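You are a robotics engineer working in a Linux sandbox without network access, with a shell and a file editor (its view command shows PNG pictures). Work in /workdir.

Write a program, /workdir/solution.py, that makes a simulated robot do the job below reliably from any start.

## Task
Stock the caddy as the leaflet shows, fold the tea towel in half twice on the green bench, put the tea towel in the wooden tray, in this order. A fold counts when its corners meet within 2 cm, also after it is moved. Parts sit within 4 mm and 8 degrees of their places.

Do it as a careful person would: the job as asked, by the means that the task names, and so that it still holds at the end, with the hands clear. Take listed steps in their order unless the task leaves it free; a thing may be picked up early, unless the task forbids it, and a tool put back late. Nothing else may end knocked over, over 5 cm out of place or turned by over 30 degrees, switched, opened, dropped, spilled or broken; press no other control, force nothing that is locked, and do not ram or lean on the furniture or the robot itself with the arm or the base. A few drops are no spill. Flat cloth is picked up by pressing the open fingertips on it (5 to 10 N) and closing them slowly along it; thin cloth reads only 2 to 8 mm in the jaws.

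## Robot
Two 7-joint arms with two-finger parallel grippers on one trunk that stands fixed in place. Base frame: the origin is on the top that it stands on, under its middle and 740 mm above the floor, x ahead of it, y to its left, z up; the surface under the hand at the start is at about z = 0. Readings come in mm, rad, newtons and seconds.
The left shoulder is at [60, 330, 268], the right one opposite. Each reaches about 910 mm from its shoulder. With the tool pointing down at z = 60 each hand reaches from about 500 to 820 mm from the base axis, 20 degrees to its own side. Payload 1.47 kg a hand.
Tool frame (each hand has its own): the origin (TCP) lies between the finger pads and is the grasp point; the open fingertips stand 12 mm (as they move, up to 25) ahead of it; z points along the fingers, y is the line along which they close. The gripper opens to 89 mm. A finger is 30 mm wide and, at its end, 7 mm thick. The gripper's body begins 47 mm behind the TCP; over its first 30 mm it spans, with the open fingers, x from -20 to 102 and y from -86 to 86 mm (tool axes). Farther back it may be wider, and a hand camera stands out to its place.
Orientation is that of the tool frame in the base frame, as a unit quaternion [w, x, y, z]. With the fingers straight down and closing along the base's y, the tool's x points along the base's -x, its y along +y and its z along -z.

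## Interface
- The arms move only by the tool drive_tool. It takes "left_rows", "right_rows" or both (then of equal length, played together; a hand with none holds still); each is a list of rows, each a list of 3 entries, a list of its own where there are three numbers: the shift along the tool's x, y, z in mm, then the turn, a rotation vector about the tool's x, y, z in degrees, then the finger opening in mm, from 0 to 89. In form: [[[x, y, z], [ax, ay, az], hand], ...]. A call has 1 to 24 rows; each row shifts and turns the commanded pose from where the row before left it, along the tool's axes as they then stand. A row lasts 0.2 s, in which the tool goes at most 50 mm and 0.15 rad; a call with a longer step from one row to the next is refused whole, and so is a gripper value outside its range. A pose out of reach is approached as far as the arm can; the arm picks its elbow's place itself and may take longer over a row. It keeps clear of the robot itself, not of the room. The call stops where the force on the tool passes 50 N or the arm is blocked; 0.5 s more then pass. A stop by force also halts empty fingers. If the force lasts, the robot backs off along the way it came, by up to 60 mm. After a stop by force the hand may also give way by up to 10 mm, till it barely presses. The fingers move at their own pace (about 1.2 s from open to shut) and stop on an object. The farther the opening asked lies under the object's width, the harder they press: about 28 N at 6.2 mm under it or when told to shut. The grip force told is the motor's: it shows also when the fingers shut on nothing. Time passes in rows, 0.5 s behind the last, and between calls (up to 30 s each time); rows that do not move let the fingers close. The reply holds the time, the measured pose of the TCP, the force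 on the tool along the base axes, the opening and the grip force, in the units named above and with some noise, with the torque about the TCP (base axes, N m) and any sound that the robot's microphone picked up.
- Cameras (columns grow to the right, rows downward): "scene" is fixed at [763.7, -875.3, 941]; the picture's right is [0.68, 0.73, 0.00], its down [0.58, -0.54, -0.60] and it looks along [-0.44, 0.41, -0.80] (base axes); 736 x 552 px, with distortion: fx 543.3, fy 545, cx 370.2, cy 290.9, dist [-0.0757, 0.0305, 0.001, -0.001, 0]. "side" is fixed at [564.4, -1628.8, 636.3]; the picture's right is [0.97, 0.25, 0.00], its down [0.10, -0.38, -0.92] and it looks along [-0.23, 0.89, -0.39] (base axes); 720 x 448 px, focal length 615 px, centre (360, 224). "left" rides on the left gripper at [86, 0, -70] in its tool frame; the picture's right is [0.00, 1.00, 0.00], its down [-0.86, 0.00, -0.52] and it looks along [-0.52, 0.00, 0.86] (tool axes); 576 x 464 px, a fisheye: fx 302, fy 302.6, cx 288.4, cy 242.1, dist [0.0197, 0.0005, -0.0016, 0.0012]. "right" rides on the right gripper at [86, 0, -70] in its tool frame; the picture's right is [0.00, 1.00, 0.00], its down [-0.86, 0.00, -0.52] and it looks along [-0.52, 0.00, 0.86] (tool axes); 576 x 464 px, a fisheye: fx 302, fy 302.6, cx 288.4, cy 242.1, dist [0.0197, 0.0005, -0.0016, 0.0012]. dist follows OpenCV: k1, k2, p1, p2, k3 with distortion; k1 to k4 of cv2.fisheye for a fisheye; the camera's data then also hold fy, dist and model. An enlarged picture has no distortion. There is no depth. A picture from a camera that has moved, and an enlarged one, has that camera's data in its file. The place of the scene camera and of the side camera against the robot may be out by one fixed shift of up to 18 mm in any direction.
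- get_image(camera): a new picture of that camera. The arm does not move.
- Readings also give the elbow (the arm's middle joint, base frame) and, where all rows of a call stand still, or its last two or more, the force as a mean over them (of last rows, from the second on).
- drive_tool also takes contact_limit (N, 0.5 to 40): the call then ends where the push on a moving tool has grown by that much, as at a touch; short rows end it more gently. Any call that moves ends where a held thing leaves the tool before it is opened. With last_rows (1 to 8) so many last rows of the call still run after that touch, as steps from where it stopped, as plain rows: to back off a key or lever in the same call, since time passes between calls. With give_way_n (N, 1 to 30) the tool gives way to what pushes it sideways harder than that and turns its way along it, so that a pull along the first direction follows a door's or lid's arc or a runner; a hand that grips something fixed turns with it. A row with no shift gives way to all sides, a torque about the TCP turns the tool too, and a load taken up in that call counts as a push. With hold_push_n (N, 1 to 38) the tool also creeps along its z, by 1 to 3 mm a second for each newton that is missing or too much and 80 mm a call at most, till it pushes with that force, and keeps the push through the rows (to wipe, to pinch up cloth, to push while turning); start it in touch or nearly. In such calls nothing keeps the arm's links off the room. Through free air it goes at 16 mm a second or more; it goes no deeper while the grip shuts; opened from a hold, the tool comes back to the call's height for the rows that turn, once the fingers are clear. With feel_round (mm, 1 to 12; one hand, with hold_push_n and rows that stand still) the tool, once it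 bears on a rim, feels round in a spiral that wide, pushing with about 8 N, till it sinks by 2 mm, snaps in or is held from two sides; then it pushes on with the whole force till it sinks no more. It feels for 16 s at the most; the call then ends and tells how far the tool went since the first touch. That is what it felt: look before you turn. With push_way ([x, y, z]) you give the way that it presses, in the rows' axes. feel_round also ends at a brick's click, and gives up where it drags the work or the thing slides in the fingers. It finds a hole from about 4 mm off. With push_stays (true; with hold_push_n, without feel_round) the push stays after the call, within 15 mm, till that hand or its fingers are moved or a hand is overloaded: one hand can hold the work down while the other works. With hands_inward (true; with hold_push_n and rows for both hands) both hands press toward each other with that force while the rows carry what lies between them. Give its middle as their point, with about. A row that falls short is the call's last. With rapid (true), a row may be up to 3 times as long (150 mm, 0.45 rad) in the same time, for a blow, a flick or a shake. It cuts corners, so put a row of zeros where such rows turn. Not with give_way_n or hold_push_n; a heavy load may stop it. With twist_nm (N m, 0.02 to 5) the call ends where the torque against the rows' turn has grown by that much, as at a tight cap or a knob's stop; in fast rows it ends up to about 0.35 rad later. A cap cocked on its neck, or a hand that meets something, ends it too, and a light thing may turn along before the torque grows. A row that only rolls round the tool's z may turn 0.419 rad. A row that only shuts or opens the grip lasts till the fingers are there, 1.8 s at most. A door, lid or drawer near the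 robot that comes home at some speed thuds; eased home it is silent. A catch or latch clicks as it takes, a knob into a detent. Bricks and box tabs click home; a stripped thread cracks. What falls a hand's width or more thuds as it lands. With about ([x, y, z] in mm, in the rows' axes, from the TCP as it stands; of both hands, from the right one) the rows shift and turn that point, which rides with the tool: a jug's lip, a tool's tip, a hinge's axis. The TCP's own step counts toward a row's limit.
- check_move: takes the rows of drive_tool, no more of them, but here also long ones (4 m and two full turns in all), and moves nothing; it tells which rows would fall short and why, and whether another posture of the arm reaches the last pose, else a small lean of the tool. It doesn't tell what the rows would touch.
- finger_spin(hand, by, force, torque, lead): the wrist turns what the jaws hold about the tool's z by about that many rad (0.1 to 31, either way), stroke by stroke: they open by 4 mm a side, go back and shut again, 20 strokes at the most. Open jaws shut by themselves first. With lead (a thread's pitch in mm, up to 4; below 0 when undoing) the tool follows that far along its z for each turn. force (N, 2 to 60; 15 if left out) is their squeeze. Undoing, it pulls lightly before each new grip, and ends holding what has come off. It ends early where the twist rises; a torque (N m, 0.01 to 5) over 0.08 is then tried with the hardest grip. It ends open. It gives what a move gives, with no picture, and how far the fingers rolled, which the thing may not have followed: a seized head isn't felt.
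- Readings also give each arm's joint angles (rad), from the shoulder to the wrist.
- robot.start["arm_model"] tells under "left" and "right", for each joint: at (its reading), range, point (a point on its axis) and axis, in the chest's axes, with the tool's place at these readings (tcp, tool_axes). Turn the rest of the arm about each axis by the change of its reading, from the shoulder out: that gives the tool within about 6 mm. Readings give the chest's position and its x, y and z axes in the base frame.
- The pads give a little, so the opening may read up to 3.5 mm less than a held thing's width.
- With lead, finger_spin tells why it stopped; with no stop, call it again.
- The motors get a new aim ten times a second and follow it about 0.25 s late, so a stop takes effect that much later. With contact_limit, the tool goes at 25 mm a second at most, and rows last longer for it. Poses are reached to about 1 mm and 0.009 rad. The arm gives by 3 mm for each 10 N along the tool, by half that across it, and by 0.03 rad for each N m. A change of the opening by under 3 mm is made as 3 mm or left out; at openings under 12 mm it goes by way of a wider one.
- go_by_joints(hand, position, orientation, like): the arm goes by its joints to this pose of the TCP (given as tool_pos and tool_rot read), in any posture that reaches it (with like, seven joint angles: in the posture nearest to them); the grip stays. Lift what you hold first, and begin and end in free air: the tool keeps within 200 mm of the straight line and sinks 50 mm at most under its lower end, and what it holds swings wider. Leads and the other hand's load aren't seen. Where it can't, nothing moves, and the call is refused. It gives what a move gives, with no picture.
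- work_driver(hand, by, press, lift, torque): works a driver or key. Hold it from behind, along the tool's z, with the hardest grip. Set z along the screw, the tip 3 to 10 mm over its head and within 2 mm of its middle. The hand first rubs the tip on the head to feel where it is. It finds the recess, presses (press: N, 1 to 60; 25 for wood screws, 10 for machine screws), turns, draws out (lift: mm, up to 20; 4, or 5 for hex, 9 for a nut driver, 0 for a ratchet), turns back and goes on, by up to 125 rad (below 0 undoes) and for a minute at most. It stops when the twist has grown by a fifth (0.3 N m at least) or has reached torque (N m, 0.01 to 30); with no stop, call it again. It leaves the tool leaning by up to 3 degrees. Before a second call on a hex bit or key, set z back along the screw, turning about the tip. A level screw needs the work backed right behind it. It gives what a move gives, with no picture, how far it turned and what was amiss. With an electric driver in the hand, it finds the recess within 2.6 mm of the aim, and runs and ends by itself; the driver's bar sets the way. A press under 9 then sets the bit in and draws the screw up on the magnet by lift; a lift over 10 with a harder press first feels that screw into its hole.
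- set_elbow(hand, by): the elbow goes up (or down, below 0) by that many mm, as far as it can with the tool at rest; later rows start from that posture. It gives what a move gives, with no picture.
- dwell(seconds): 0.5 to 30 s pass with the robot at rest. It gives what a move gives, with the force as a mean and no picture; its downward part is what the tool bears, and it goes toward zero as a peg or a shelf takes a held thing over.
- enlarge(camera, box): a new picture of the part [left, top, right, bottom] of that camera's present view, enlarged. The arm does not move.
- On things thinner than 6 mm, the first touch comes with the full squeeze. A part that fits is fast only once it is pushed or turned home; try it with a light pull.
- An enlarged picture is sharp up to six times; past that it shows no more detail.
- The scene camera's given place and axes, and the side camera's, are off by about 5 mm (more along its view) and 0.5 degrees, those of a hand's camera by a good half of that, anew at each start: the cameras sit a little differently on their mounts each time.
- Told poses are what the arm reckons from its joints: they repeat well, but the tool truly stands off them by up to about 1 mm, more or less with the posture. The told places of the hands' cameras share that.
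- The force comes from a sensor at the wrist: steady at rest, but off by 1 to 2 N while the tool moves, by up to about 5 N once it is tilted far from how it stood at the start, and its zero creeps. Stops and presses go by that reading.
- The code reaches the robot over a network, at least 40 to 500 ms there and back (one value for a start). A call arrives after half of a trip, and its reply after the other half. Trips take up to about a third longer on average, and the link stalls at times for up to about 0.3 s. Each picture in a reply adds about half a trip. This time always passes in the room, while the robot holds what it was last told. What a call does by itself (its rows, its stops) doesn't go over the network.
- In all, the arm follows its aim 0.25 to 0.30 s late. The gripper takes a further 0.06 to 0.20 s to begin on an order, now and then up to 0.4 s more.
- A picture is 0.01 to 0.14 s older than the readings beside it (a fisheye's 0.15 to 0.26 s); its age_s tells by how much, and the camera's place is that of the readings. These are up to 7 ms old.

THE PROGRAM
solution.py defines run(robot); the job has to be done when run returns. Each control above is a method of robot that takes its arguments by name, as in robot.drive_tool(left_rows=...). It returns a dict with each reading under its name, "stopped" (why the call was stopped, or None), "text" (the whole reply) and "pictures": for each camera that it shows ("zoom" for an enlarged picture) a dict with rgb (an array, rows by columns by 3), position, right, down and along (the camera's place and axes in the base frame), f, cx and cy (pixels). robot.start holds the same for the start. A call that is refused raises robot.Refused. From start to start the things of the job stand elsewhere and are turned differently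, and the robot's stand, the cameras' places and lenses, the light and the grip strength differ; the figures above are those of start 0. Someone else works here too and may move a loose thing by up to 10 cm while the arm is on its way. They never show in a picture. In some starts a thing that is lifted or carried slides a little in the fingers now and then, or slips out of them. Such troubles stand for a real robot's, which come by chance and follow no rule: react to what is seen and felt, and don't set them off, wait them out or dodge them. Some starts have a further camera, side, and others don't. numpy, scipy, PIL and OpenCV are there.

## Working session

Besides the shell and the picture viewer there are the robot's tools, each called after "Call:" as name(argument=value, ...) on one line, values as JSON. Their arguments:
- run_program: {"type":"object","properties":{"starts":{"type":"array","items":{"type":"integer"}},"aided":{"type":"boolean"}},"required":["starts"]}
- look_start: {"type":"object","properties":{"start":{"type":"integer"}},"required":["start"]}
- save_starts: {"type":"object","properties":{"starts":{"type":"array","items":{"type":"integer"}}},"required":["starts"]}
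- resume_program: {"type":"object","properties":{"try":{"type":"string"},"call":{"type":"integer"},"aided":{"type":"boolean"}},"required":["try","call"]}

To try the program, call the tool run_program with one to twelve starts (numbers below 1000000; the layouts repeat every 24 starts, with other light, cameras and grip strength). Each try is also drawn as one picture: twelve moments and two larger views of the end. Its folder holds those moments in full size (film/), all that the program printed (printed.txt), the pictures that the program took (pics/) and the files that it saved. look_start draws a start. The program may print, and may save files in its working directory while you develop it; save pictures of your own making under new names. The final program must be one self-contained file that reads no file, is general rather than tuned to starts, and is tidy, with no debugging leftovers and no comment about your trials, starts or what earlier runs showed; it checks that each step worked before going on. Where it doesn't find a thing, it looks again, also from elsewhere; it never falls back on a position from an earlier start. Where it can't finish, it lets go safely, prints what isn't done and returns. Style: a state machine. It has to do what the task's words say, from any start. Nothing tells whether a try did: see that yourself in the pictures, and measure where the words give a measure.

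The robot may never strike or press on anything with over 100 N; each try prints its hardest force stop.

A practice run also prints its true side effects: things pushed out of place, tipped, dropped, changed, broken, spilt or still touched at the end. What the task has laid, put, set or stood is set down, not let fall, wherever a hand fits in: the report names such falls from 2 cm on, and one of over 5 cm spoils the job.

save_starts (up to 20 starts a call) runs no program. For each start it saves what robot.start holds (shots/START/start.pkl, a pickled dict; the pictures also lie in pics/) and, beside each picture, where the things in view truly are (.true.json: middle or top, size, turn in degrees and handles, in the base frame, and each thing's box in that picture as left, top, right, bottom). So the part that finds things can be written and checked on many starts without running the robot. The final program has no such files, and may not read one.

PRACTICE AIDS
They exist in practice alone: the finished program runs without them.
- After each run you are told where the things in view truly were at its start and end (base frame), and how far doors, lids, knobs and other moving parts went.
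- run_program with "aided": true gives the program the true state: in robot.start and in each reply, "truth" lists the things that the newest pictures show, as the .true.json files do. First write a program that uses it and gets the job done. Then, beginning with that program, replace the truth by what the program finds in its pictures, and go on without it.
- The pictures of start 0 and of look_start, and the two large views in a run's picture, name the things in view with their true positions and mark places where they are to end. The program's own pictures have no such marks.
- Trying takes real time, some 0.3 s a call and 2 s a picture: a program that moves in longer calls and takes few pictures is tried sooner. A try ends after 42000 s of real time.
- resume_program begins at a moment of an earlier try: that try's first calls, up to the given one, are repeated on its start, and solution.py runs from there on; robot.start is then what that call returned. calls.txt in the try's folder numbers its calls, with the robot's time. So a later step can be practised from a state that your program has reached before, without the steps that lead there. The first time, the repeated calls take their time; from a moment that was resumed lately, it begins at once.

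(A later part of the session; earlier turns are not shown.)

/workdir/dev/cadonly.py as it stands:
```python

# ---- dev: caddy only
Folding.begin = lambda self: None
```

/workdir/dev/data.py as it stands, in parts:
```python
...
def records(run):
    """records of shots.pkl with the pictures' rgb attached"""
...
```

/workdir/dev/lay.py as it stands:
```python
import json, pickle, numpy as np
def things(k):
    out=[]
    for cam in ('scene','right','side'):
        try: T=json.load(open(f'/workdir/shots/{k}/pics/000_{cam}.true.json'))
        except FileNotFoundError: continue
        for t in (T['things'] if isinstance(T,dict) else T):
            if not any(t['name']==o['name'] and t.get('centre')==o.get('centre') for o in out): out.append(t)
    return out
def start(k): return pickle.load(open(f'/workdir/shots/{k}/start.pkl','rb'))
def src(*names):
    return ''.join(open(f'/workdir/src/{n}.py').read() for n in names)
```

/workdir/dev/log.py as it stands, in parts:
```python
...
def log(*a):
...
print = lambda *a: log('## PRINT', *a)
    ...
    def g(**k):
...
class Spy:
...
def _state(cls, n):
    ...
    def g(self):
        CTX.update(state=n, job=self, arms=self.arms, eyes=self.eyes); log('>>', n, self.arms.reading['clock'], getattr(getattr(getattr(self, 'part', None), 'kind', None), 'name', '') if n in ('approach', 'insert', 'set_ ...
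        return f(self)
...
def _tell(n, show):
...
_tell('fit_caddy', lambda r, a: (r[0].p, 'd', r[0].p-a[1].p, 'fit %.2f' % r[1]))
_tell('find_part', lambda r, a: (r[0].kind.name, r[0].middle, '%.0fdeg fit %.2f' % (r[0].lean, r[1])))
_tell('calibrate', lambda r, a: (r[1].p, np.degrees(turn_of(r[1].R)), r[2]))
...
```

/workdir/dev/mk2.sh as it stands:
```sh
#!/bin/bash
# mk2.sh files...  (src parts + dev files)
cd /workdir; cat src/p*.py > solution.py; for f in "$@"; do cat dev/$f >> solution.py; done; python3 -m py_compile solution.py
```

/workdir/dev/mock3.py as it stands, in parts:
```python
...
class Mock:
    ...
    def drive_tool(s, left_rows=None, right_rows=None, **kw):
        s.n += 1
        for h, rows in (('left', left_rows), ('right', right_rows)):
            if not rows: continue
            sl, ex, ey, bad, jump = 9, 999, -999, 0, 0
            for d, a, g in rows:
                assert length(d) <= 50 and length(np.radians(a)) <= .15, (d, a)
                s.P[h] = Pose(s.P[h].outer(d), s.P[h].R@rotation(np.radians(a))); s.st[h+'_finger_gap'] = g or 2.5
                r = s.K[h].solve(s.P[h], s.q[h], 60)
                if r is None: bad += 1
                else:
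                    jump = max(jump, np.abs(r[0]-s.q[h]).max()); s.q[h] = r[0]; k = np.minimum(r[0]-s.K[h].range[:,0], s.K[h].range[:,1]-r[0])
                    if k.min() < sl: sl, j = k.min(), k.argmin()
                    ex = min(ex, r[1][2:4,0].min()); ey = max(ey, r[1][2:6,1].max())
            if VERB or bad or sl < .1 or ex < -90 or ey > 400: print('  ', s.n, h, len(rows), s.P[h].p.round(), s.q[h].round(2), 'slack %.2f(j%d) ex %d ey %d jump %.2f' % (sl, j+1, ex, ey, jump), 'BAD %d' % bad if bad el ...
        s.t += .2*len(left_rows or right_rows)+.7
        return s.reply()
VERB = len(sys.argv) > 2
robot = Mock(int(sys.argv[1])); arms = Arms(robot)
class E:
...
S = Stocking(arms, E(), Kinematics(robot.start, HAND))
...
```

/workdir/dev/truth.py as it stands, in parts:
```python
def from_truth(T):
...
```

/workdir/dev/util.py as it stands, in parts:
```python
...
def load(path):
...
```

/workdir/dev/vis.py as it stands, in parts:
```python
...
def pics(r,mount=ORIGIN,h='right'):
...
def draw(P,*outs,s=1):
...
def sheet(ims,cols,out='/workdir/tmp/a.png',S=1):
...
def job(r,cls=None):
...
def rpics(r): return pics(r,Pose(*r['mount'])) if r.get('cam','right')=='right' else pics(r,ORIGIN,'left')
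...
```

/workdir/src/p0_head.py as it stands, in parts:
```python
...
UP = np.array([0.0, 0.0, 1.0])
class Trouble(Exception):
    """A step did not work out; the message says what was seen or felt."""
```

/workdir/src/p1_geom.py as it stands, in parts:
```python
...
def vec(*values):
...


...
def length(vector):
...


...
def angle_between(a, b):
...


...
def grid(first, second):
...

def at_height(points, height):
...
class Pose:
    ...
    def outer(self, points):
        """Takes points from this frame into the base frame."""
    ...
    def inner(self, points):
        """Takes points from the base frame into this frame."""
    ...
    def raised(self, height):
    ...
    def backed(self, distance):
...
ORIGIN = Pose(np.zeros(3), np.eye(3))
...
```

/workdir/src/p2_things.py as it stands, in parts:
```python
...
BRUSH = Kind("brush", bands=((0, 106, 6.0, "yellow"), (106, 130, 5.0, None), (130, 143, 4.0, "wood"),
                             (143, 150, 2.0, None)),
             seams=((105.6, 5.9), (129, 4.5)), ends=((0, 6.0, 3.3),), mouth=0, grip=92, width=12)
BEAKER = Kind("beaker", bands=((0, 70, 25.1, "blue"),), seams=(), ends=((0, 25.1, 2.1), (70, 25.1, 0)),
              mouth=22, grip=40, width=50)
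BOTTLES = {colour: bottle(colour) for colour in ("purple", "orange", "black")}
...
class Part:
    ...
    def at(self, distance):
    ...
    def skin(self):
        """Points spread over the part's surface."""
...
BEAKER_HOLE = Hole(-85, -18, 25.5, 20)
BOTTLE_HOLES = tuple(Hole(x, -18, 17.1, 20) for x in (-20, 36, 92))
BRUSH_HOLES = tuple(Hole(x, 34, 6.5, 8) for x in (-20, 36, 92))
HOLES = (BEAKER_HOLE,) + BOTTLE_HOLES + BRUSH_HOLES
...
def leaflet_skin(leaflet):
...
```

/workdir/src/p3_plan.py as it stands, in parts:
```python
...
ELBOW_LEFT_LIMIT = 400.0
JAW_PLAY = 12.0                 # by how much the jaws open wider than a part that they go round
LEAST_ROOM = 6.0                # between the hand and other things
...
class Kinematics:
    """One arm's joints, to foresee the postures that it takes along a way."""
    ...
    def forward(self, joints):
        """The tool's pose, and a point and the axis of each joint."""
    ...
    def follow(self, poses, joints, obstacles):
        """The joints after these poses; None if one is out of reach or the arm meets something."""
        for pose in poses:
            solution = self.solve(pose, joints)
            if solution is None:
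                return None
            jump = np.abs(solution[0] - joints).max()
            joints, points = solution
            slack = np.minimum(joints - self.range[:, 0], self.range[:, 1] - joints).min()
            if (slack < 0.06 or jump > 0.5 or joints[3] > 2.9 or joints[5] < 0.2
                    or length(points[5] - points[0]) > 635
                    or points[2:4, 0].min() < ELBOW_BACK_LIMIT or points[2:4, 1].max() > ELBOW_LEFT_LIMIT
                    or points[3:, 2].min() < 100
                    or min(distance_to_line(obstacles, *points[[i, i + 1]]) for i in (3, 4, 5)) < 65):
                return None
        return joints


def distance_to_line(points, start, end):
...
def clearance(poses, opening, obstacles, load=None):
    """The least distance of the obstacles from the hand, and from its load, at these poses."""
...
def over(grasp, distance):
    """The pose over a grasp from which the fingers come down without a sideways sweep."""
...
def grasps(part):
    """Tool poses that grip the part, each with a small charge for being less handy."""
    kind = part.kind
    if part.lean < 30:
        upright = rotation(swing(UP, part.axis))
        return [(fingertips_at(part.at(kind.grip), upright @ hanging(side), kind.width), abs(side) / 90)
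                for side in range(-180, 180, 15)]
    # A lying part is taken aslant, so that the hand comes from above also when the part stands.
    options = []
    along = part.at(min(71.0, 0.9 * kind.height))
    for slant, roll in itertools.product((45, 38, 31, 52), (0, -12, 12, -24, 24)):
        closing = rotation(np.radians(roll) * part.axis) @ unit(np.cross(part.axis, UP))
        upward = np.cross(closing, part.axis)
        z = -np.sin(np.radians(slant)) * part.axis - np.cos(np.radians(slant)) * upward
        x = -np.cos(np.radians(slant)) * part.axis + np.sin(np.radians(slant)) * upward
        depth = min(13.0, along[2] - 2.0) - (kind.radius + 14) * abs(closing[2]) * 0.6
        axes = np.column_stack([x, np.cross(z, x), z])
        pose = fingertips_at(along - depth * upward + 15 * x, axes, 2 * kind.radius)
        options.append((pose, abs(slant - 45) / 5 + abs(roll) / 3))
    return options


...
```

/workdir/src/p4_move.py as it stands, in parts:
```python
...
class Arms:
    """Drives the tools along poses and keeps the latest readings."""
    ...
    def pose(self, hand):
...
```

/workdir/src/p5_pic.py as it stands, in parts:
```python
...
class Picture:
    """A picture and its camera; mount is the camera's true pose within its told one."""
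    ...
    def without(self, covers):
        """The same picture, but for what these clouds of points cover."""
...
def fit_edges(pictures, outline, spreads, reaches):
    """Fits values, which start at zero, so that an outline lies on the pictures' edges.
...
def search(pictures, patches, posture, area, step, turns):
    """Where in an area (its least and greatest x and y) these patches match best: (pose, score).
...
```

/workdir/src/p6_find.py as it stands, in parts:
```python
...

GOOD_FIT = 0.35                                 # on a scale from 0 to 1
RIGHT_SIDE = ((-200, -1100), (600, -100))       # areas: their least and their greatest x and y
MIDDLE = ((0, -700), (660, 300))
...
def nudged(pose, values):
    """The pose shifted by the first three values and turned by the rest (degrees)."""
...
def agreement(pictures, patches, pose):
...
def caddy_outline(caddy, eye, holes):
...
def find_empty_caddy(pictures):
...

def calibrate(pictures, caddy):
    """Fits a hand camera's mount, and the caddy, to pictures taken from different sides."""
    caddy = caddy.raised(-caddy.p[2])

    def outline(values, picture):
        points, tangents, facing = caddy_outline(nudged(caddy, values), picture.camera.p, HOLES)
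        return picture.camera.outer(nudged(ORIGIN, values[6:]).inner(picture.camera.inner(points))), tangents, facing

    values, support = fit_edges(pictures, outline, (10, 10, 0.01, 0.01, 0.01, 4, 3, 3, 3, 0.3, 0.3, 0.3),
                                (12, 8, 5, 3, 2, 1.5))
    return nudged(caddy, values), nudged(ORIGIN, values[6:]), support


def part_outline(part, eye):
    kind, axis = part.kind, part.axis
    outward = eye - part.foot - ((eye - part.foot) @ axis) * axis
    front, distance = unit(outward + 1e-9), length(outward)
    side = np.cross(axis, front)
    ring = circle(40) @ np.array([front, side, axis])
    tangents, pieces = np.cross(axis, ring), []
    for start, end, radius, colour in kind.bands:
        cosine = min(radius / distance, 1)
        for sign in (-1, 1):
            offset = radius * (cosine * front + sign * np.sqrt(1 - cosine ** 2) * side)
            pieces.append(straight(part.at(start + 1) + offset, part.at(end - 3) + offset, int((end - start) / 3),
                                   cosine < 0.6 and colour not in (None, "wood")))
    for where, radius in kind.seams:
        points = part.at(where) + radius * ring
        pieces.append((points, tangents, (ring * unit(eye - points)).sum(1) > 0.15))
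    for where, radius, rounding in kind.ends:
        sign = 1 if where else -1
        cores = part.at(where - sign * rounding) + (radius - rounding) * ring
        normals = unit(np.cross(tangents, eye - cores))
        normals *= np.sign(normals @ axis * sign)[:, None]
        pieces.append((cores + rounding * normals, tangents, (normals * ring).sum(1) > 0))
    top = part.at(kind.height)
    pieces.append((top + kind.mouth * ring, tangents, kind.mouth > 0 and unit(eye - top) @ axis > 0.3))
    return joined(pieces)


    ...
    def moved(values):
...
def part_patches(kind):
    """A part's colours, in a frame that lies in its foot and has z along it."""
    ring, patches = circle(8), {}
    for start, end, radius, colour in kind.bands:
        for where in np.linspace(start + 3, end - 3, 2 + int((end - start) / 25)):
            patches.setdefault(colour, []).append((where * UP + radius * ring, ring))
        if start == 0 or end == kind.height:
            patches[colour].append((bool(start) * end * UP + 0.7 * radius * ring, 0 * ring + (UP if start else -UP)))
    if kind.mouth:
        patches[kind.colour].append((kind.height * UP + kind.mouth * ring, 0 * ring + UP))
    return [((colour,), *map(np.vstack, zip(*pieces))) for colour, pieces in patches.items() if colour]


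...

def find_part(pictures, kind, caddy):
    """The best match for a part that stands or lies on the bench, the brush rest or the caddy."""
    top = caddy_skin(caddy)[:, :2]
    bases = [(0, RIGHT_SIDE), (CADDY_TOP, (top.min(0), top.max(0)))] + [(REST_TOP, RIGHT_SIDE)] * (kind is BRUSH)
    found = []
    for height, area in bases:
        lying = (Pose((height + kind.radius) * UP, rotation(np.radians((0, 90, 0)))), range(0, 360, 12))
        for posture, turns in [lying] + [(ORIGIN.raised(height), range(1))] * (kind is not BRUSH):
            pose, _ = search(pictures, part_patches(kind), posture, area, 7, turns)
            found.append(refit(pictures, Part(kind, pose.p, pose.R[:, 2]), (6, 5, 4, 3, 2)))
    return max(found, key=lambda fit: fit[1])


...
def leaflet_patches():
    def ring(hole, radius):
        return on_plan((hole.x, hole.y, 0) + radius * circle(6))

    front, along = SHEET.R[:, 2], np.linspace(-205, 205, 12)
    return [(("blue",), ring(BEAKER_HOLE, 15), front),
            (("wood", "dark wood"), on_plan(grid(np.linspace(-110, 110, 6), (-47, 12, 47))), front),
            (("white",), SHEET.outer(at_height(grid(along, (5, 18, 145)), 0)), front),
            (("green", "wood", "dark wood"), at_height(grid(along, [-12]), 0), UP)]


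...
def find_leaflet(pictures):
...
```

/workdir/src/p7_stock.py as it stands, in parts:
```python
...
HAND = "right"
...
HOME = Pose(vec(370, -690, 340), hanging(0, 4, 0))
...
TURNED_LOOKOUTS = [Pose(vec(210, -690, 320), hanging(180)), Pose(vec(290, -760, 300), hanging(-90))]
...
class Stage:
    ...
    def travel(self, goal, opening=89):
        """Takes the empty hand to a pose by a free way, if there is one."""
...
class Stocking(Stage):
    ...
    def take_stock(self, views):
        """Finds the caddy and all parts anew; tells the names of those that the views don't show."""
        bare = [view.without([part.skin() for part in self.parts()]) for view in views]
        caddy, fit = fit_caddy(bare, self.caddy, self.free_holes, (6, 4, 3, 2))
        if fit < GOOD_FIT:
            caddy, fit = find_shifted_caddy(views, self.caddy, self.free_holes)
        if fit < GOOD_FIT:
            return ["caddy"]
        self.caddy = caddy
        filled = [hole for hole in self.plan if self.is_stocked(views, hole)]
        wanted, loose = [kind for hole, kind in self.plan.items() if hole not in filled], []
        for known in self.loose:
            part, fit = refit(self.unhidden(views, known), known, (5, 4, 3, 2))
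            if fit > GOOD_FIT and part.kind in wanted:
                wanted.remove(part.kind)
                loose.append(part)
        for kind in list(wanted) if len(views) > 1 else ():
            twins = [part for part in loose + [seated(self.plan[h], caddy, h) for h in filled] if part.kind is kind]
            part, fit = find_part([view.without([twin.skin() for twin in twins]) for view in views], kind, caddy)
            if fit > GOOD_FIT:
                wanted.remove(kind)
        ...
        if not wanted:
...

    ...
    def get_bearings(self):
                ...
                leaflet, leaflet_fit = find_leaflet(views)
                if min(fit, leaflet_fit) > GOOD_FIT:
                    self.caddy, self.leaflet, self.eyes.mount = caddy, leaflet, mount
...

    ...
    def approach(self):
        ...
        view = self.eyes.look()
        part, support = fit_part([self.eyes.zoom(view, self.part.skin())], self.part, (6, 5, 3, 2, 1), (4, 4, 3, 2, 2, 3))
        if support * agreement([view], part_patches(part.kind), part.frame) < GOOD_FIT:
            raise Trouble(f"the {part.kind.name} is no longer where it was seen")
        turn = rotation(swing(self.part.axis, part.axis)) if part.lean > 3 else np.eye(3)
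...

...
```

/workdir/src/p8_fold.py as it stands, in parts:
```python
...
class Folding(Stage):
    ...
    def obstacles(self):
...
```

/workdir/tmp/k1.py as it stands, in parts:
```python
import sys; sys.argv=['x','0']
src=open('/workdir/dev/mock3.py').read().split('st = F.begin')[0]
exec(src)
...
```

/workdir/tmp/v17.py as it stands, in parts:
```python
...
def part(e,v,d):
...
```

View /workdir/tmp/a.png

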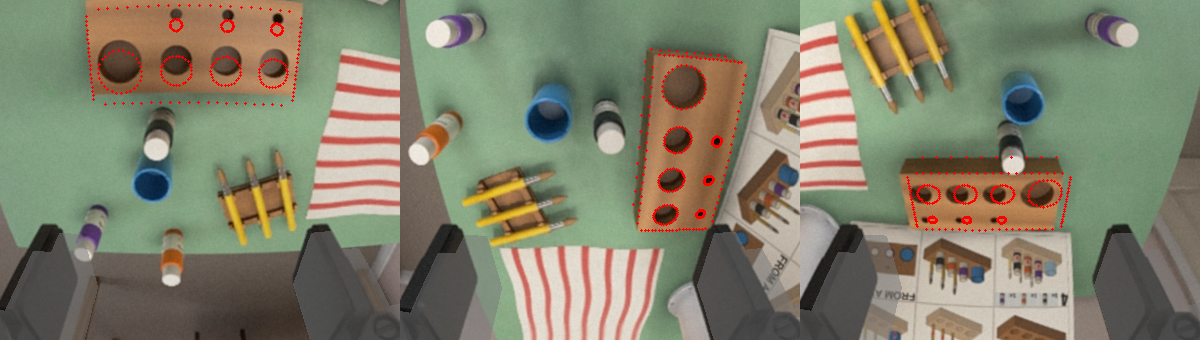

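```bash
cd /workdir; cat > tmp/v44.py <<'E'
exec(open('/workdir/dev/vis.py').read())
import re,ast
K=Kinematics(start(13),'right')
for run in sorted(glob.glob('/workdir/runs/026_*')+glob.glob('/workdir/runs/020_*')):
    R=records(run); S=job(R[-1]) if '026' in run else job(R[8]); sk=leaflet_skin(S.leaflet); D=[]
    for l in open(run+'/log.txt'):
        m=re.search(r' r n\d+ .* q(\[.*?\])',l)
        if m:
            q=vec(*ast.literal_eval(m.group(1))); pts=K.forward(q)[1]; D.append([distance_to_line(sk,*pts[[i,i+1]]) for i in range(1,6)]+[q[1]])
    print(run[-11:],np.min(D,0).round(1),'shoulder %.0f'%np.linalg.norm(sk-pts[1],axis=1).min())
E
python3 tmp/v44.py; ls dev; grep -l "range(24)" tmp/*.py dev/*.py | xargs ls -t | head -5
```

```text
/020_start1 [182.4 304.9 242.1 242.1 165.5  -0.4] shoulder 182
/020_start3 [145.9 175.5 138.8 139.7 117.8  -0.9] shoulder 173
/020_start9 [146.2 278.  239.4 259.6 215.7  -0.4] shoulder 147
026_start24 [210.5 316.3 260.6 260.6 228.6  -0.3] shoulder 211
026_start26 [139.2 330.7 228.8 228.8 149.   -0.3] shoulder 139
026_start28 [160.2 294.1 257.7 257.7 196.6  -0.4] shoulder 160
026_start29 [186.3 360.2 274.  274.  196.   -0.3] shoulder 186
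026_start30 [197.7 362.2 319.3 319.3 255.3  -0.3] shoulder 198
026_start31 [167.7 343.6 343.7 347.7 328.   -0.3] shoulder 168
026_start32 [174.3 248.8 214.1 243.9 211.1  -0.6] shoulder 191
026_start34 [147.5 332.8 272.5 272.6 223.3  -0.3] shoulder 148
026_start35 [195.2 339.4 233.6 233.6 220.5  -0.3] shoulder 195
026_start36 [155.8 281.4 274.5 304.3 301.9  -0.4] shoulder 156
026_start37 [ 79.9 158.9 140.5 173.9 138.   -0.9] shoulder 109
026_start38 [166.1 334.6 319.2 319.2 281.1  -0.3] shoulder 166
base.py
base2.py
brief.sh
cad1.py
cad2.py
cadonly.py
data.py
exp3.py
exp4.py
exp5.py
exp6.py
exp7.py
ids.py
kin.py
last.sh
lay.py
log.py
logs.sh
mk.sh
mk2.sh
mock.py
mock2.py
mock3.py
mont.py
mot.py
towel.py
truth.py
tw.py
util.py
var.py
vis.py
tmp
runs
__pycache__
solution.py
```

```bash
cd /workdir; python3 - <<'E'
p='src/p3_plan.py'; s=open(p).read()
s=s.replace('''            if (slack < 0.06 or''','''            links = zip([0.75 * points[1] + 0.25 * points[2], *points[2:6]], points[2:7], LINK_ROOMS)
            if (slack < 0.06 or''')
s=s.replace('''or min(distance_to_line(obstacles, *points[[i, i + 1]]) for i in (3, 4, 5)) < 65):''','''or any(distance_to_line(obstacles, start, end) < room for start, end, room in links)):''')
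s=s.replace('''JAW_PLAY = 12.0 ''','''LINK_ROOMS = (105, 105, 65, 65, 65)     # round the axes of the arm's links, from the shoulder out
JAW_PLAY = 12.0 ''')
s=s.replace('''    along = part.at(min(71.0, 0.9 * kind.height))
    for slant, roll in itertools.product((45, 38, 31, 52), (0, -12, 12, -24, 24)):
''','''    for slant, roll in itertools.product((45, 38, 31, 52), (0, -12, 12, -24, 24)):
        along = part.at(min(81 - 13 * np.tan(np.radians(slant)), 0.9 * kind.height))   # between the rest's rails
''')
open(p,'w').write(s)
p='src/p6_find.py'; s=open(p).read()
old=s[s.index("def calibrate("):s.index("def part_outline(")]
new='''def calibrate(pictures, rough):
    """Fits a hand camera's mount, and the caddy, to pictures taken from different sides."""
    def fit_from(caddy):
        def outline(values, picture):
            points, tangents, facing = caddy_outline(nudged(caddy, values), picture.camera.p, HOLES)
            return picture.camera.outer(nudged(ORIGIN, values[6:]).inner(picture.camera.inner(points))), tangents, facing

        values, support = fit_edges(pictures, outline, (10, 10, 0.01, 0.01, 0.01, 4, 3, 3, 3, 0.3, 0.3, 0.3),
                                    (12, 8, 5, 3, 2, 1.5))
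        return nudged(caddy, values), nudged(ORIGIN, values[6:]), support

    shifts = at_height(grid((0, -7, 7), (0, -7, 7)), -rough.p[2])
    return max((fit_from(rough.moved(shift)) for shift in shifts), key=lambda fit: fit[2])


'''
s=s.replace(old,new)
s=s.replace('''    return [((colour,), *map(np.vstack, zip(*pieces))) for colour, pieces in patches.items() if colour]''','''    return [(WOOD if colour == "wood" else (colour,), *map(np.vstack, zip(*pieces)))
            for colour, pieces in patches.items() if colour]''')
s=s.replace('("green", "wood", "dark wood")','("green", *WOOD)').replace('("wood", "dark wood")','WOOD')
s=s.replace('''GOOD_FIT = 0.35                                 # on a scale from 0 to 1
''','''GOOD_FIT, EXACT_FIT = 0.35, 0.8                 # on a scale from 0 to 1
WOOD = ("wood", "dark wood")                    # in light and in shade
''')
open(p,'w').write(s)
p='src/p7_stock.py'; s=open(p).read()
s=s.replace("if min(fit, leaflet_fit) > GOOD_FIT:","if fit > EXACT_FIT and leaflet_fit > GOOD_FIT:")
open(p,'w').write(s)
E
cat dev/mock2.py | cut -c1-220 | tail -42
```

```text
"""kinematic mock on the Kinematics class of solution.py: python3 dev/mock2.py start"""
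import sys, os, json; sys.path.insert(0,'/workdir/dev')
from lay import *
os.chdir('/workdir/tmp'); open('log.txt','w')
exec(open('/workdir/solution.py').read())
class Mock:
    class Refused(Exception): pass
    def __init__(s, k):
        s.start = start(k); s.start['truth'] = things(k); s.start['text'] = ''; s.st = dict(s.start); s.t = 0; s.n = 0
        s.K = {h: Kinematics(s.start, h) for h in HANDS}; s.q = {h: vec(*s.start[h+'_joint angles']) for h in HANDS}
        s.P = {h: s.K[h].forward(s.q[h])[0] for h in HANDS}
    def reply(s):
        for h in HANDS:
            s.st[h+'_tool_pos'] = s.P[h].p.round(1).tolist(); s.st[h+'_tool_rot'] = np.roll(Rotation.from_matrix(s.P[h].R).as_quat(),1).round(4).tolist(); s.st[h+'_joint angles'] = s.q[h].round(3).tolist()
            s.st[h+'_elbow'] = s.K[h].forward(s.q[h])[1][3].round().tolist()
        s.st['stopped'] = None; s.st['clock'] = round(s.t,1); return dict(s.st)
    def go_by_joints(s, hand, position, orientation, like=None):
        s.P[hand] = Pose(vec(*position), Rotation.from_quat(np.roll(orientation,-1)).as_matrix()); s.q[hand] = s.K[hand].solve(s.P[hand], vec(*like), 100)[0]; return s.reply()
    def drive_tool(s, left_rows=None, right_rows=None, **kw):
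        s.n += 1
        for h, rows in (('left', left_rows), ('right', right_rows)):
            for d, a, g in rows or []:
                assert length(d) <= 50 and length(np.radians(a)) <= .15
                s.P[h] = Pose(s.P[h].outer(d), s.P[h].R@rotation(np.radians(a))); s.st[h+'_finger_gap'] = {5:12,18:25,43:50}.get(g,g)
                r = s.K[h].solve(s.P[h], s.q[h])
                if r is None: print('unreachable', s.n, s.P[h].p.round())
                else: s.q[h] = r[0]
                s.t += .2
        if VERB: print(s.n, s.P['right'].p.round(), s.q['right'].round(2), s.K['right'].forward(s.q['right'])[1][2:6].round().tolist())
        return s.reply()
    def get_image(s, camera): return dict(pictures={camera: s.start['pictures'][camera]}, truth=s.start['truth'])
    def enlarge(s, **k): return {}
VERB = len(sys.argv) > 2
run(Mock(int(sys.argv[1])))
```

```bash
cd /workdir; grep -l "choose" tmp/*.py | xargs ls -t | head -3; f=$(grep -l "choose" tmp/*.py | xargs ls -t | head -1); cat $f | cut -c1-240; cat dev/lay.py dev/truth.py | cut -c1-200 | head -40
```

```text
tmp/t.py
import sys,time; sys.path.insert(0,'/workdir/dev')
from lay import *
exec(src('p0_head','p1_geom','p2_things','p3_plan')); exec(open('/workdir/dev/truth.py').read())
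for k in range(int(sys.argv[1]),24,2):
    W=from_truth(things(k)); st=start(k); K=Kinematics(st,'right'); caddy=W['caddy']; parts=W['parts']
    fixed=[caddy_skin(caddy),leaflet_skin(W['leaflet'])]
    home=Pose(vec(370,-690,340),hanging(0,3,0)); qh=K.solve(home,vec(0.42, 0.65, -1.7, 1.6, 0.51, 1.67, -1.28),100)[0]
    out=[]; t0=time.time(); free=list(BRUSH_HOLES)[::-1]; placed=[]
    for kind in [BRUSH]*3+[BEAKER]+list(BOTTLES.values()):
        hole=free[0] if kind is BRUSH else BEAKER_HOLE if kind is BEAKER else BOTTLE_HOLES[list(BOTTLES.values()).index(kind)]
        ch=[(part,seated(kind,caddy,hole).foot,np.vstack(fixed+[p.skin() for p in parts+placed if p is not part])) for part in parts if part.kind is kind]
        r=choose_grasp(K,qh,home,ch)
        if r is None: out.append('FAIL'); part=ch[0][0]
        else:
            (part,foot,obs),g,way=r; load=part.relative_to(g); q=K.follow(way+stepped([way[-1],g,lifted(g,load)]),qh,obs)
            put,w2=way_to_land(K,q,lifted(g,load),load,landings(load,foot,obs),obs)
            c=clearance([over(g,d) for d in (0,30,70)],jaw_opening(kind),obs); room=clearance([put,put.raised(30),put.raised(70),put.backed(40)],kind.width+8,obs)
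            out.append('%2d/%2d r%3d a%2d s%4d'%(c,room,round(np.degrees(np.arcsin(g.R[2,1]))),90.5-angle_between(load.axis,vec(0,0,-1)),angle_of(put.R@vec(1,0,-1))) if kind is BRUSH else '%2d/%2d s%4d'%(min(c,99),room,angle_of(put.R@vec(1,
        parts=[p for p in parts if p is not part]; placed.append(seated(kind,caddy,hole))
        if kind is BRUSH: free.remove(hole)
    print('%2d'%k,'|'.join(out),'%.0fs'%(time.time()-t0),flush=True)
import json, pickle, numpy as np
def things(k):
    out=[]
    for cam in ('scene','right','side'):
        try: T=json.load(open(f'/workdir/shots/{k}/pics/000_{cam}.true.json'))
        except FileNotFoundError: continue
        for t in (T['things'] if isinstance(T,dict) else T):
            if not any(t['name']==o['name'] and t.get('centre')==o.get('centre') for o in out): out.append(t)
    return out
def start(k): return pickle.load(open(f'/workdir/shots/{k}/start.pkl','rb'))
def src(*names):
    return ''.join(open(f'/workdir/src/{n}.py').read() for n in names)
def from_truth(T):
    W = dict(parts=[])
    for t in (T['things'] if isinstance(T, dict) else T):
        n = t['name']
        if n == 'paint caddy': W['caddy'] = level_pose(*t['centre'][:2], t['yaw'])
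        elif n == 'leaflet': W['leaflet'] = level_pose(*(vec(*t['centre'])+96.5*heading(t['yaw']-90))[:2], t['yaw'])
        elif 'bottle' in n or 'beaker' in n or n == 'stubby brush':
            kind = BRUSH if 'brush' in n else BEAKER if 'beaker' in n else BOTTLES[n.split()[0]]
            a = heading(t['yaw']+90) if t['tilt'] > 60 else UP
            W['parts'].append(Part(kind, vec(*t['centre'])-a*kind.height/2, a))
    return W
```

```bash
cd /workdir; cat > dev/mock4.py <<'E'
"""Stocking's real states on the kinematic mock with perfect vision: python3 dev/mock4.py k0 step"""
import sys,time; A=sys.argv[1:]; sys.argv=sys.argv[:2]
exec(open('/workdir/dev/mock3.py').read().split("robot = Mock(")[0].replace("if VERB or bad or sl < .1 or ex < -90 or ey > 400","if bad or ex < -120").replace("g or 2.5","{5:12,18:25,43:50}.get(round(g),g)"))
exec(open('/workdir/dev/truth.py').read())
class E:
    def look(s, h=None): return None
    def zoom(s, *a): return None
fit_part=lambda p,part,*a:(part,1); agreement=lambda *a:1; fit_caddy=lambda p,c,*a:(c,1)
Stocking.take_stock=lambda s,v:[]; Stocking.look_at_load=lambda s,*a:[]
for k in range(int(A[0]),24,int(A[1])):
    robot=Mock(k); arms=Arms(robot); S=Stocking(arms,E(),Kinematics(robot.start,HAND)); W=from_truth(things(k)); t0=time.time()
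    for p in TURNED_LOOKOUTS+[HOME]: assert S.travel(p)
    S.caddy,S.leaflet,S.loose=W['caddy'],W['leaflet'],W['parts']
    S.plan={**dict.fromkeys(BRUSH_HOLES[::-1], BRUSH), BEAKER_HOLE: BEAKER, **dict(zip(BOTTLE_HOLES, BOTTLES.values()))}
    st=S.survey; out=[]
    try:
        while st:
            if st.__name__=='release':
                T=arms.pose(HAND); g=S.grasp; c=clearance([over(g,d) for d in (0,30,70)],S.width+12,S.obstacles(S.part)); r=clearance([T,T.raised(30),T.backed(40)],S.width+8,S.obstacles(S.part))
                out.append('%2d/%2d'%(min(c,99),min(r,99))+(' r%3d a%2d'%(round(np.degrees(np.arcsin(g.R[2,1]))),90.5-angle_between(S.load.axis,-UP)) if S.part.kind is BRUSH else ''))
            if st.__name__=='set_aside': out.append('ASIDE '+S.part.kind.name)
            st=st()
    except Trouble as e: out.append('FAIL %s: %s'%(st.__name__,e))
    print('%2d'%k,'|'.join(out),'%.0fs'%(time.time()-t0),flush=True)
E
(OMP_NUM_THREADS=1 python3 dev/mock4.py 0 2 > tmp/m0.txt 2>&1 & OMP_NUM_THREADS=1 python3 dev/mock4.py 1 2 > tmp/m1.txt 2>&1; wait); cat tmp/m0.txt tmp/m1.txt | grep -v joints | sort -n | cut -c1-170
```

```text
 0  9/11 r  0 a38| 7/11 r  0 a45| 6/11 r 24 a31|26/16|32/20|32/13|93/13 2s
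 1 10/11 r  0 a38| 9/10 r  0 a38|37/10 r  0 a38|21/16|73/21|99/12|46/12 4s
 2 10/11 r  0 a38| 9/10 r  0 a38|28/10 r  0 a38|31/16|65/21|99/12|46/13 3s
 3 10/10 r  0 a31| 9/ 8 r  0 a31|11/10 r 12 a31|27/16|99/21|30/12|98/13 3s
 4  9/11 r  0 a38|27/ 9 r  0 a45|22/10 r  0 a31|25/16|79/20|50/13|97/12 3s
 5 10/11 r  0 a38|14/10 r 24 a45|17/11 r 24 a38|65/16|51/21|27/12|99/13 4s
 6  9/10 r  0 a38| 9/10 r  0 a38|34/ 9 r  0 a45|30/16|99/21|39/12|99/12 4s
 7 10/11 r  0 a38|10/10 r  0 a38|18/10 r  0 a45|17/16|50/21|40/12|70/12 2s
 8 10/11 r  0 a38| 7/10 r  0 a45|34/11 r  0 a45|18/16|95/21|99/12|73/13 3s
 9 10/10 r  0 a38| 9/10 r  0 a38|21/11 r 12 a31|29/16|81/21|99/12|49/12 3s
10 10/10 r  0 a38| 9/10 r  0 a38|30/ 4 r  0 a52|18/16|26/21|53/12|99/12 7s
11  9/10 r  0 a38|31/10 r  0 a38|16/10 r 12 a31|25/16|36/21|99/12|57/12 3s
12 10/11 r  0 a31| 9/10 r  0 a38|22/11 r  0 a31|28/16|99/21|99/12|41/12 3s
13 10/10 r  0 a38|28/ 9 r  0 a45| 8/10 r 12 a38| 9/16|74/21|23/12|52/12 13s
14 10/10 r  0 a38|10/10 r  0 a38|31/10 r  0 a45|28/16|36/21|99/13|87/13 4s
15  9/10 r  0 a38|34/10 r  0 a31|20/10 r 24 a31|36/16|77/20|41/13|85/14 7s
16  9/11 r  0 a38| 9/10 r  0 a38|25/11 r 24 a31|30/16|43/21|86/12|53/12 2s
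17 10/10 r  0 a38| 9/10 r  0 a38|21/11 r  0 a38|30/16|57/21|99/12|44/12 4s
18 10/10 r  0 a38|15/10 r 24 a45|18/10 r 24 a38|32/16|28/21|99/12|53/12 3s
19 10/11 r  0 a38| 9/10 r  0 a38|22/10 r 12 a45|31/16|37/21|99/12|18/13 5s
20 10/10 r  0 a38|10/10 r  0 a38| 9/11 r 24 a38|30/16|99/20|60/13|59/13 3s
21 10/10 r  0 a38| 7/10 r  0 a45|19/11 r 24 a38|21/16|43/21|37/12|80/12 3s
22 10/11 r  0 a38| 9/10 r  0 a38|31/11 r-12 a38|33/16|39/21|19/12|99/13 2s
23 10/10 r  0 a38|10/10 r  0 a38|16/10 r  0 a38|21/16|72/21|30/12|99/12 4s
```

```bash
cd /workdir; python3 - <<'E'
p='src/p7_stock.py'; s=open(p).read()
s=s.replace('''                wanted.remove(part.kind)
                loose.append(part)
        for kind''','''                wanted.remove(part.kind)
                loose.append(part if length((part.middle - known.middle)[:2]) > 4 else known)
        for kind''')
open(p,'w').write(s)
E
cat > tmp/v45.py <<'E'
exec(open('/workdir/dev/vis.py').read())
runs=sorted(glob.glob('/workdir/runs/026_*')+glob.glob('/workdir/runs/020_*')+glob.glob('/workdir/runs/025_*'))[int(sys.argv[1])::2]
for run in runs:
    R=records(run); V=[pics(R[i])[0] for i in range(3)]; t0=time.time()
    c,m,s=calibrate(V,find_empty_caddy(V)[0]); o='%s cal %.2f %.0fs'%(run[-11:],s,time.time()-t0)
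    l,lf=find_leaflet([Picture(v.data,m,v.covers) for v in V]); o+=' leaf %.2f'%lf
    sv=[r for r in R if r['tag']=='survey'][:2]
    if sv:
        k=int(run.split('start')[1])%24; T=from_truth(things(k)); W=[pics(r,m)[0] for r in sv]; found=[]
        for n in range(4):
            p,f=find_part([w.without([x.skin() for x in found]) for w in W],BRUSH,c); found.append(p)
            t=min(T['parts'],key=lambda t:length(t.middle-p.middle)); o+=' | %.2f'%f+(' e%.0f a%.0f'%(length(t.middle-p.middle),angle_between(t.axis,p.axis)) if n<3 else '')
        ap=[]
        for r in R:
            if r['tag']=='approach':
                S=job(r); P=pics(r,m); part,sup=fit_part([P[1]],S.part,(6,5,3,2,1),(4,4,3,2,2,3)); ap.append(sup*agreement([P[0]],part_patches(part.kind),part.frame))
        o+=' approach min %.2f'%min(ap)
    print(o,flush=True)
E
(OMP_NUM_THREADS=1 python3 tmp/v45.py 0 > tmp/m0.txt 2>&1 & OMP_NUM_THREADS=1 python3 tmp/v45.py 1 > tmp/m1.txt 2>&1; wait); cat tmp/m0.txt tmp/m1.txt | sort | cut -c1-150
```

```text
/020_start1 cal 0.97 3s leaf 0.85 | 0.82 e1 a1 | 0.81 e2 a1 | 0.75 e1 a2 | 0.13 approach min 0.47
/020_start3 cal 0.98 3s leaf 0.91 | 0.78 e2 a1 | 0.74 e1 a0 | 0.73 e1 a1 | 0.12 approach min 0.32
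/020_start9 cal 0.99 3s leaf 0.93 | 0.82 e2 a2 | 0.81 e2 a3 | 0.80 e2 a3 | 0.12 approach min 0.47
/025_start0 cal 1.00 2s leaf 0.93
/025_start1 cal 0.96 3s leaf 0.86
/025_start3 cal 0.98 3s leaf 0.91
/025_start5 cal 1.00 3s leaf 0.93
/025_start6 cal 1.00 3s leaf 0.93
/025_start7 cal 0.98 3s leaf 0.95
/025_start8 cal 1.00 3s leaf 0.88
025_start10 cal 0.99 3s leaf 0.93
026_start24 cal 0.95 3s leaf 0.93 | 0.83 e2 a2 | 0.82 e1 a2 | 0.82 e2 a2 | 0.13 approach min 0.67
026_start26 cal 0.99 3s leaf 0.90 | 0.71 e2 a5 | 0.70 e2 a4 | 0.73 e2 a3 | 0.06 approach min 0.70
026_start28 cal 0.97 3s leaf 0.87 | 0.85 e3 a1 | 0.79 e2 a2 | 0.76 e3 a1 | 0.08 approach min 0.47
026_start29 cal 1.00 3s leaf 0.93 | 0.85 e3 a0 | 0.83 e2 a1 | 0.82 e3 a0 | 0.15 approach min 0.74
026_start30 cal 1.00 3s leaf 0.93 | 0.82 e2 a1 | 0.79 e2 a3 | 0.79 e1 a1 | 0.04 approach min 0.77
026_start31 cal 1.00 3s leaf 0.95 | 0.76 e2 a4 | 0.77 e2 a3 | 0.74 e2 a3 | 0.21 approach min 0.06
026_start32 cal 1.00 3s leaf 0.85 | 0.82 e3 a1 | 0.82 e2 a2 | 0.81 e3 a1 | 0.10 approach min 0.74
026_start34 cal 1.00 3s leaf 0.93 | 0.81 e2 a3 | 0.80 e2 a3 | 0.79 e2 a3 | 0.12 approach min 0.73
026_start35 cal 0.99 3s leaf 0.92 | 0.73 e2 a4 | 0.70 e2 a4 | 0.71 e2 a4 | 0.08 approach min 0.89
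026_start36 cal 0.99 3s leaf 0.93 | 0.79 e3 a1 | 0.81 e4 a0 | 0.79 e3 a1 | 0.10 approach min 0.78
026_start37 cal 0.99 3s leaf 0.93 | 0.80 e3 a1 | 0.78 e4 a1 | 0.77 e2 a2 | 0.09 approach min 0.47
026_start38 cal 0.99 3s leaf 0.93 | 0.69 e3 a2 | 0.66 e2 a3 | 0.76 e2 a3 | 0.17 approach min 0.87
```

```bash
cd /workdir; cat > tmp/v46.py <<'E'
exec(open('/workdir/dev/vis.py').read())
ims=[]
for run in ['020_start1','020_start3','020_start9','026_start28','026_start31','026_start37']:
    R=records('/workdir/runs/'+run); V=[pics(R[i])[0] for i in range(3)]; c,m,s=calibrate(V,find_empty_caddy(V)[0])
    for i,r in enumerate(R):
        if r['tag']!='approach': continue
        S=job(r); P=pics(r,m); part,sup=fit_part([P[1]],S.part,(6,5,3,2,1),(4,4,3,2,2,3)); ag=agreement([P[0]],part_patches(part.kind),part.frame)
        if sup*ag<.55:
            t=min(r['truth'],key=lambda t:length(vec(*t.get('centre',(9e3,0,0)))-part.middle)) if r['truth'] else None
            print(run,i,part.kind.name,'sup %.2f ag %.2f'%(sup,ag),t and (S.part.middle-vec(*t['centre']),part.middle-vec(*t['centre'])),'lean %.0f'%S.part.lean)
            if len(ims)<4 and run[:3]=='026': ims.append(draw(P[1],part_outline(part,P[1].camera.p),part_outline(S.part,P[1].camera.p)))
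sheet(ims,4,S=.55)
E
python3 tmp/v46.py
```

```text
020_start1 29 brush sup 0.99 ag 0.48 (array([ 0.58,  0.33, -2.36]), array([ 0.34, -1.6 , -0.98])) lean 90
020_start3 36 brush sup 0.52 ag 0.62 (array([-0.99, -0.2 , -6.62]), array([-0.27, -0.83, -0.9 ])) lean 88
020_start9 6 brush sup 0.99 ag 0.48 (array([-1.82,  1.33, -4.42]), array([-0.81, -0.26, -1.03])) lean 93
026_start28 6 brush sup 0.98 ag 0.48 (array([-0.48, -0.34, -2.22]), array([-0.58, -0.93, -0.62])) lean 91
026_start31 14 brush sup 0.52 ag 0.12 (array([ 0.91,  3.41, -3.38]), array([3.35, 5.33, 1.39])) lean 91
026_start31 24 brush sup 0.45 ag 0.17 (array([ 1.29,  3.62, -3.32]), array([ 2.32,  4.04, -1.24])) lean 91
026_start31 30 brush sup 0.50 ag 0.12 (array([ 1.04,  3.19, -3.87]), array([ 2.87,  5.28, -1.02])) lean 89
026_start37 6 brush sup 0.98 ag 0.48 (array([-0.47,  0.31, -1.93]), array([ 0.11, -1.96,  0.41])) lean 91
026_start37 10 brush sup 0.99 ag 0.48 (array([-0.59,  1.2 , -3.58]), array([-0.08, -1.55,  0.29])) lean 90
```

View /workdir/tmp/a.png

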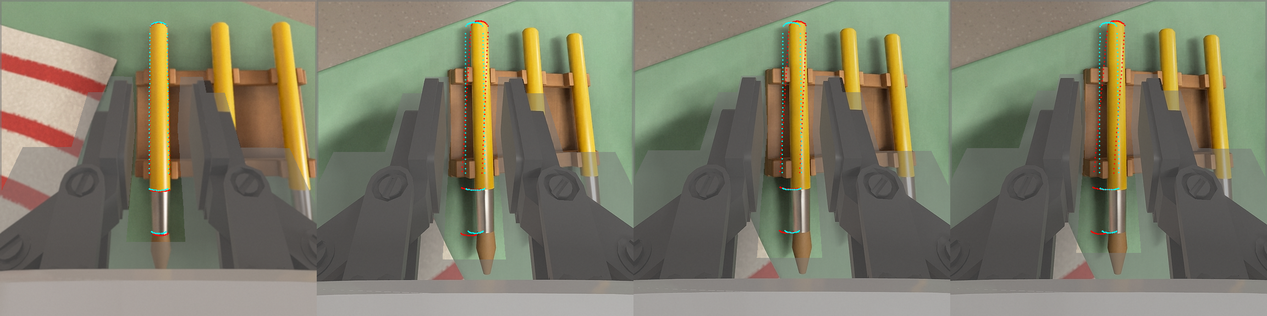

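```bash
cd /workdir; python3 - <<'E'
p='src/p6_find.py'; s=open(p).read()
s=s.replace('''def find_part(pictures, kind, caddy):''','''def fit_close_up(view, zoom, part):
    """A part that is seen from close by, fitted from both sides, and how well it then fits."""
    starts = [replace(part, foot=part.foot + shift * view.camera.R[:, 0]) for shift in (0, -4, 4)]
    part, support = max((fit_part([zoom], start, (6, 5, 3, 2, 1), (4, 4, 3, 2, 2, 3)) for start in starts),
                        key=lambda fit: fit[1])
    return part, support * agreement([view], part_patches(part.kind), part.frame)


def find_part(pictures, kind, caddy):''')
open(p,'w').write(s)
p='src/p7_stock.py'; s=open(p).read()
old=s[s.index("        part, support = fit_part([self.eyes.zoom(view, self.part.skin())]"):s.index("            raise Trouble(f\"the {part.kind.name} is no longer where")]
s=s.replace(old,'''        part, fit = fit_close_up(view, self.eyes.zoom(view, self.part.skin()), self.part)
        if fit < GOOD_FIT:
''')
open(p,'w').write(s)
p='dev/mock4.py'; s=open(p).read()
s=s.replace("fit_part=lambda p,part,*a:(part,1);","fit_close_up=lambda v,z,part:(part,1);")
open(p,'w').write(s)
p='dev/log.py'; s=open(p).read()
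s=s.replace("_tell('find_part',","_tell('fit_close_up', lambda r, a: (r[0].middle, 'd', r[0].middle-a[2].middle, 'fit %.2f' % r[1]))\n_tell('find_part',")
open(p,'w').write(s)
E
cat > tmp/v47.py <<'E'
exec(open('/workdir/dev/vis.py').read())
E=[]
for run in sorted(glob.glob('/workdir/runs/026_*')+glob.glob('/workdir/runs/020_*')):
    R=records(run)
    for i,r in enumerate(R):
        if r['tag']!='approach' or not r['truth']: continue
        S=job(r); P=rpics(r); part,f=fit_close_up(*P,S.part)
        t=min(r['truth'],key=lambda t:length(vec(*t.get('centre',(9e3,0,0)))-part.middle)); e=part.middle-vec(*t['centre']); E.append((f,length(e)))
        if f<.45 or length(e)>3: print(run[-11:],i,part.kind.name,'%.2f'%f,e)
print(len(E),np.min(E,0),np.max(E,0))
E
python3 tmp/v47.py; dev/mk2.sh cadonly.py log.py; cp -r src bak/src_027
```

```text
/020_start1 37 purple bottle 0.74 [ 0.56 -0.73  4.12]
/020_start1 41 orange bottle 0.67 [ 0.3  -1.18  4.44]
/020_start1 47 black bottle 0.70 [ 1.01 -1.58  3.72]
/020_start3 6 brush 0.84 [ 3.31 -0.37 -4.36]
/020_start3 10 brush 0.83 [ 3.11 -0.45 -4.5 ]
/020_start3 13 brush 0.83 [ 2.72  0.67 -4.58]
/020_start3 16 brush 0.83 [ 2.55 -0.39 -4.68]
/020_start3 19 brush 0.84 [ 2.91  0.48 -4.73]
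/020_start3 23 brush 0.85 [ 3.1   0.03 -4.59]
/020_start3 26 brush 0.83 [ 2.53 -0.07 -4.63]
/020_start3 29 brush 0.84 [ 2.57  0.1  -4.54]
/020_start3 32 brush 0.83 [ 2.23  0.08 -4.44]
/020_start3 36 brush 0.74 [ 3.03 -2.28 -4.25]
/020_start3 43 beaker 0.88 [-0.12 -0.66 -5.05]
/020_start3 47 purple bottle 0.76 [ 1.46 -0.83 -2.62]
/020_start9 6 brush 0.89 [ 1.75 -1.23 -3.68]
/020_start9 10 brush 0.89 [ 1.33 -0.38 -3.95]
/020_start9 15 brush 0.85 [ 0.49 -1.37 -3.99]
/020_start9 21 beaker 0.90 [-1.54 -0.24 -4.3 ]
026_start24 26 purple bottle 0.78 [1.65 0.29 2.51]
026_start24 30 orange bottle 0.67 [ 1.83 -0.04  4.1 ]
026_start28 22 purple bottle 0.76 [ 0.26 -1.98  3.72]
026_start28 26 orange bottle 0.73 [ 0.22 -2.27  3.51]
026_start29 24 purple bottle 0.76 [ 1.39 -0.33  3.19]
026_start29 28 orange bottle 0.74 [ 0.43 -0.81  3.37]
026_start37 26 orange bottle 0.74 [-0.01 -0.9   3.45]
152 [0.47 0.14] [0.92 5.7 ]
```

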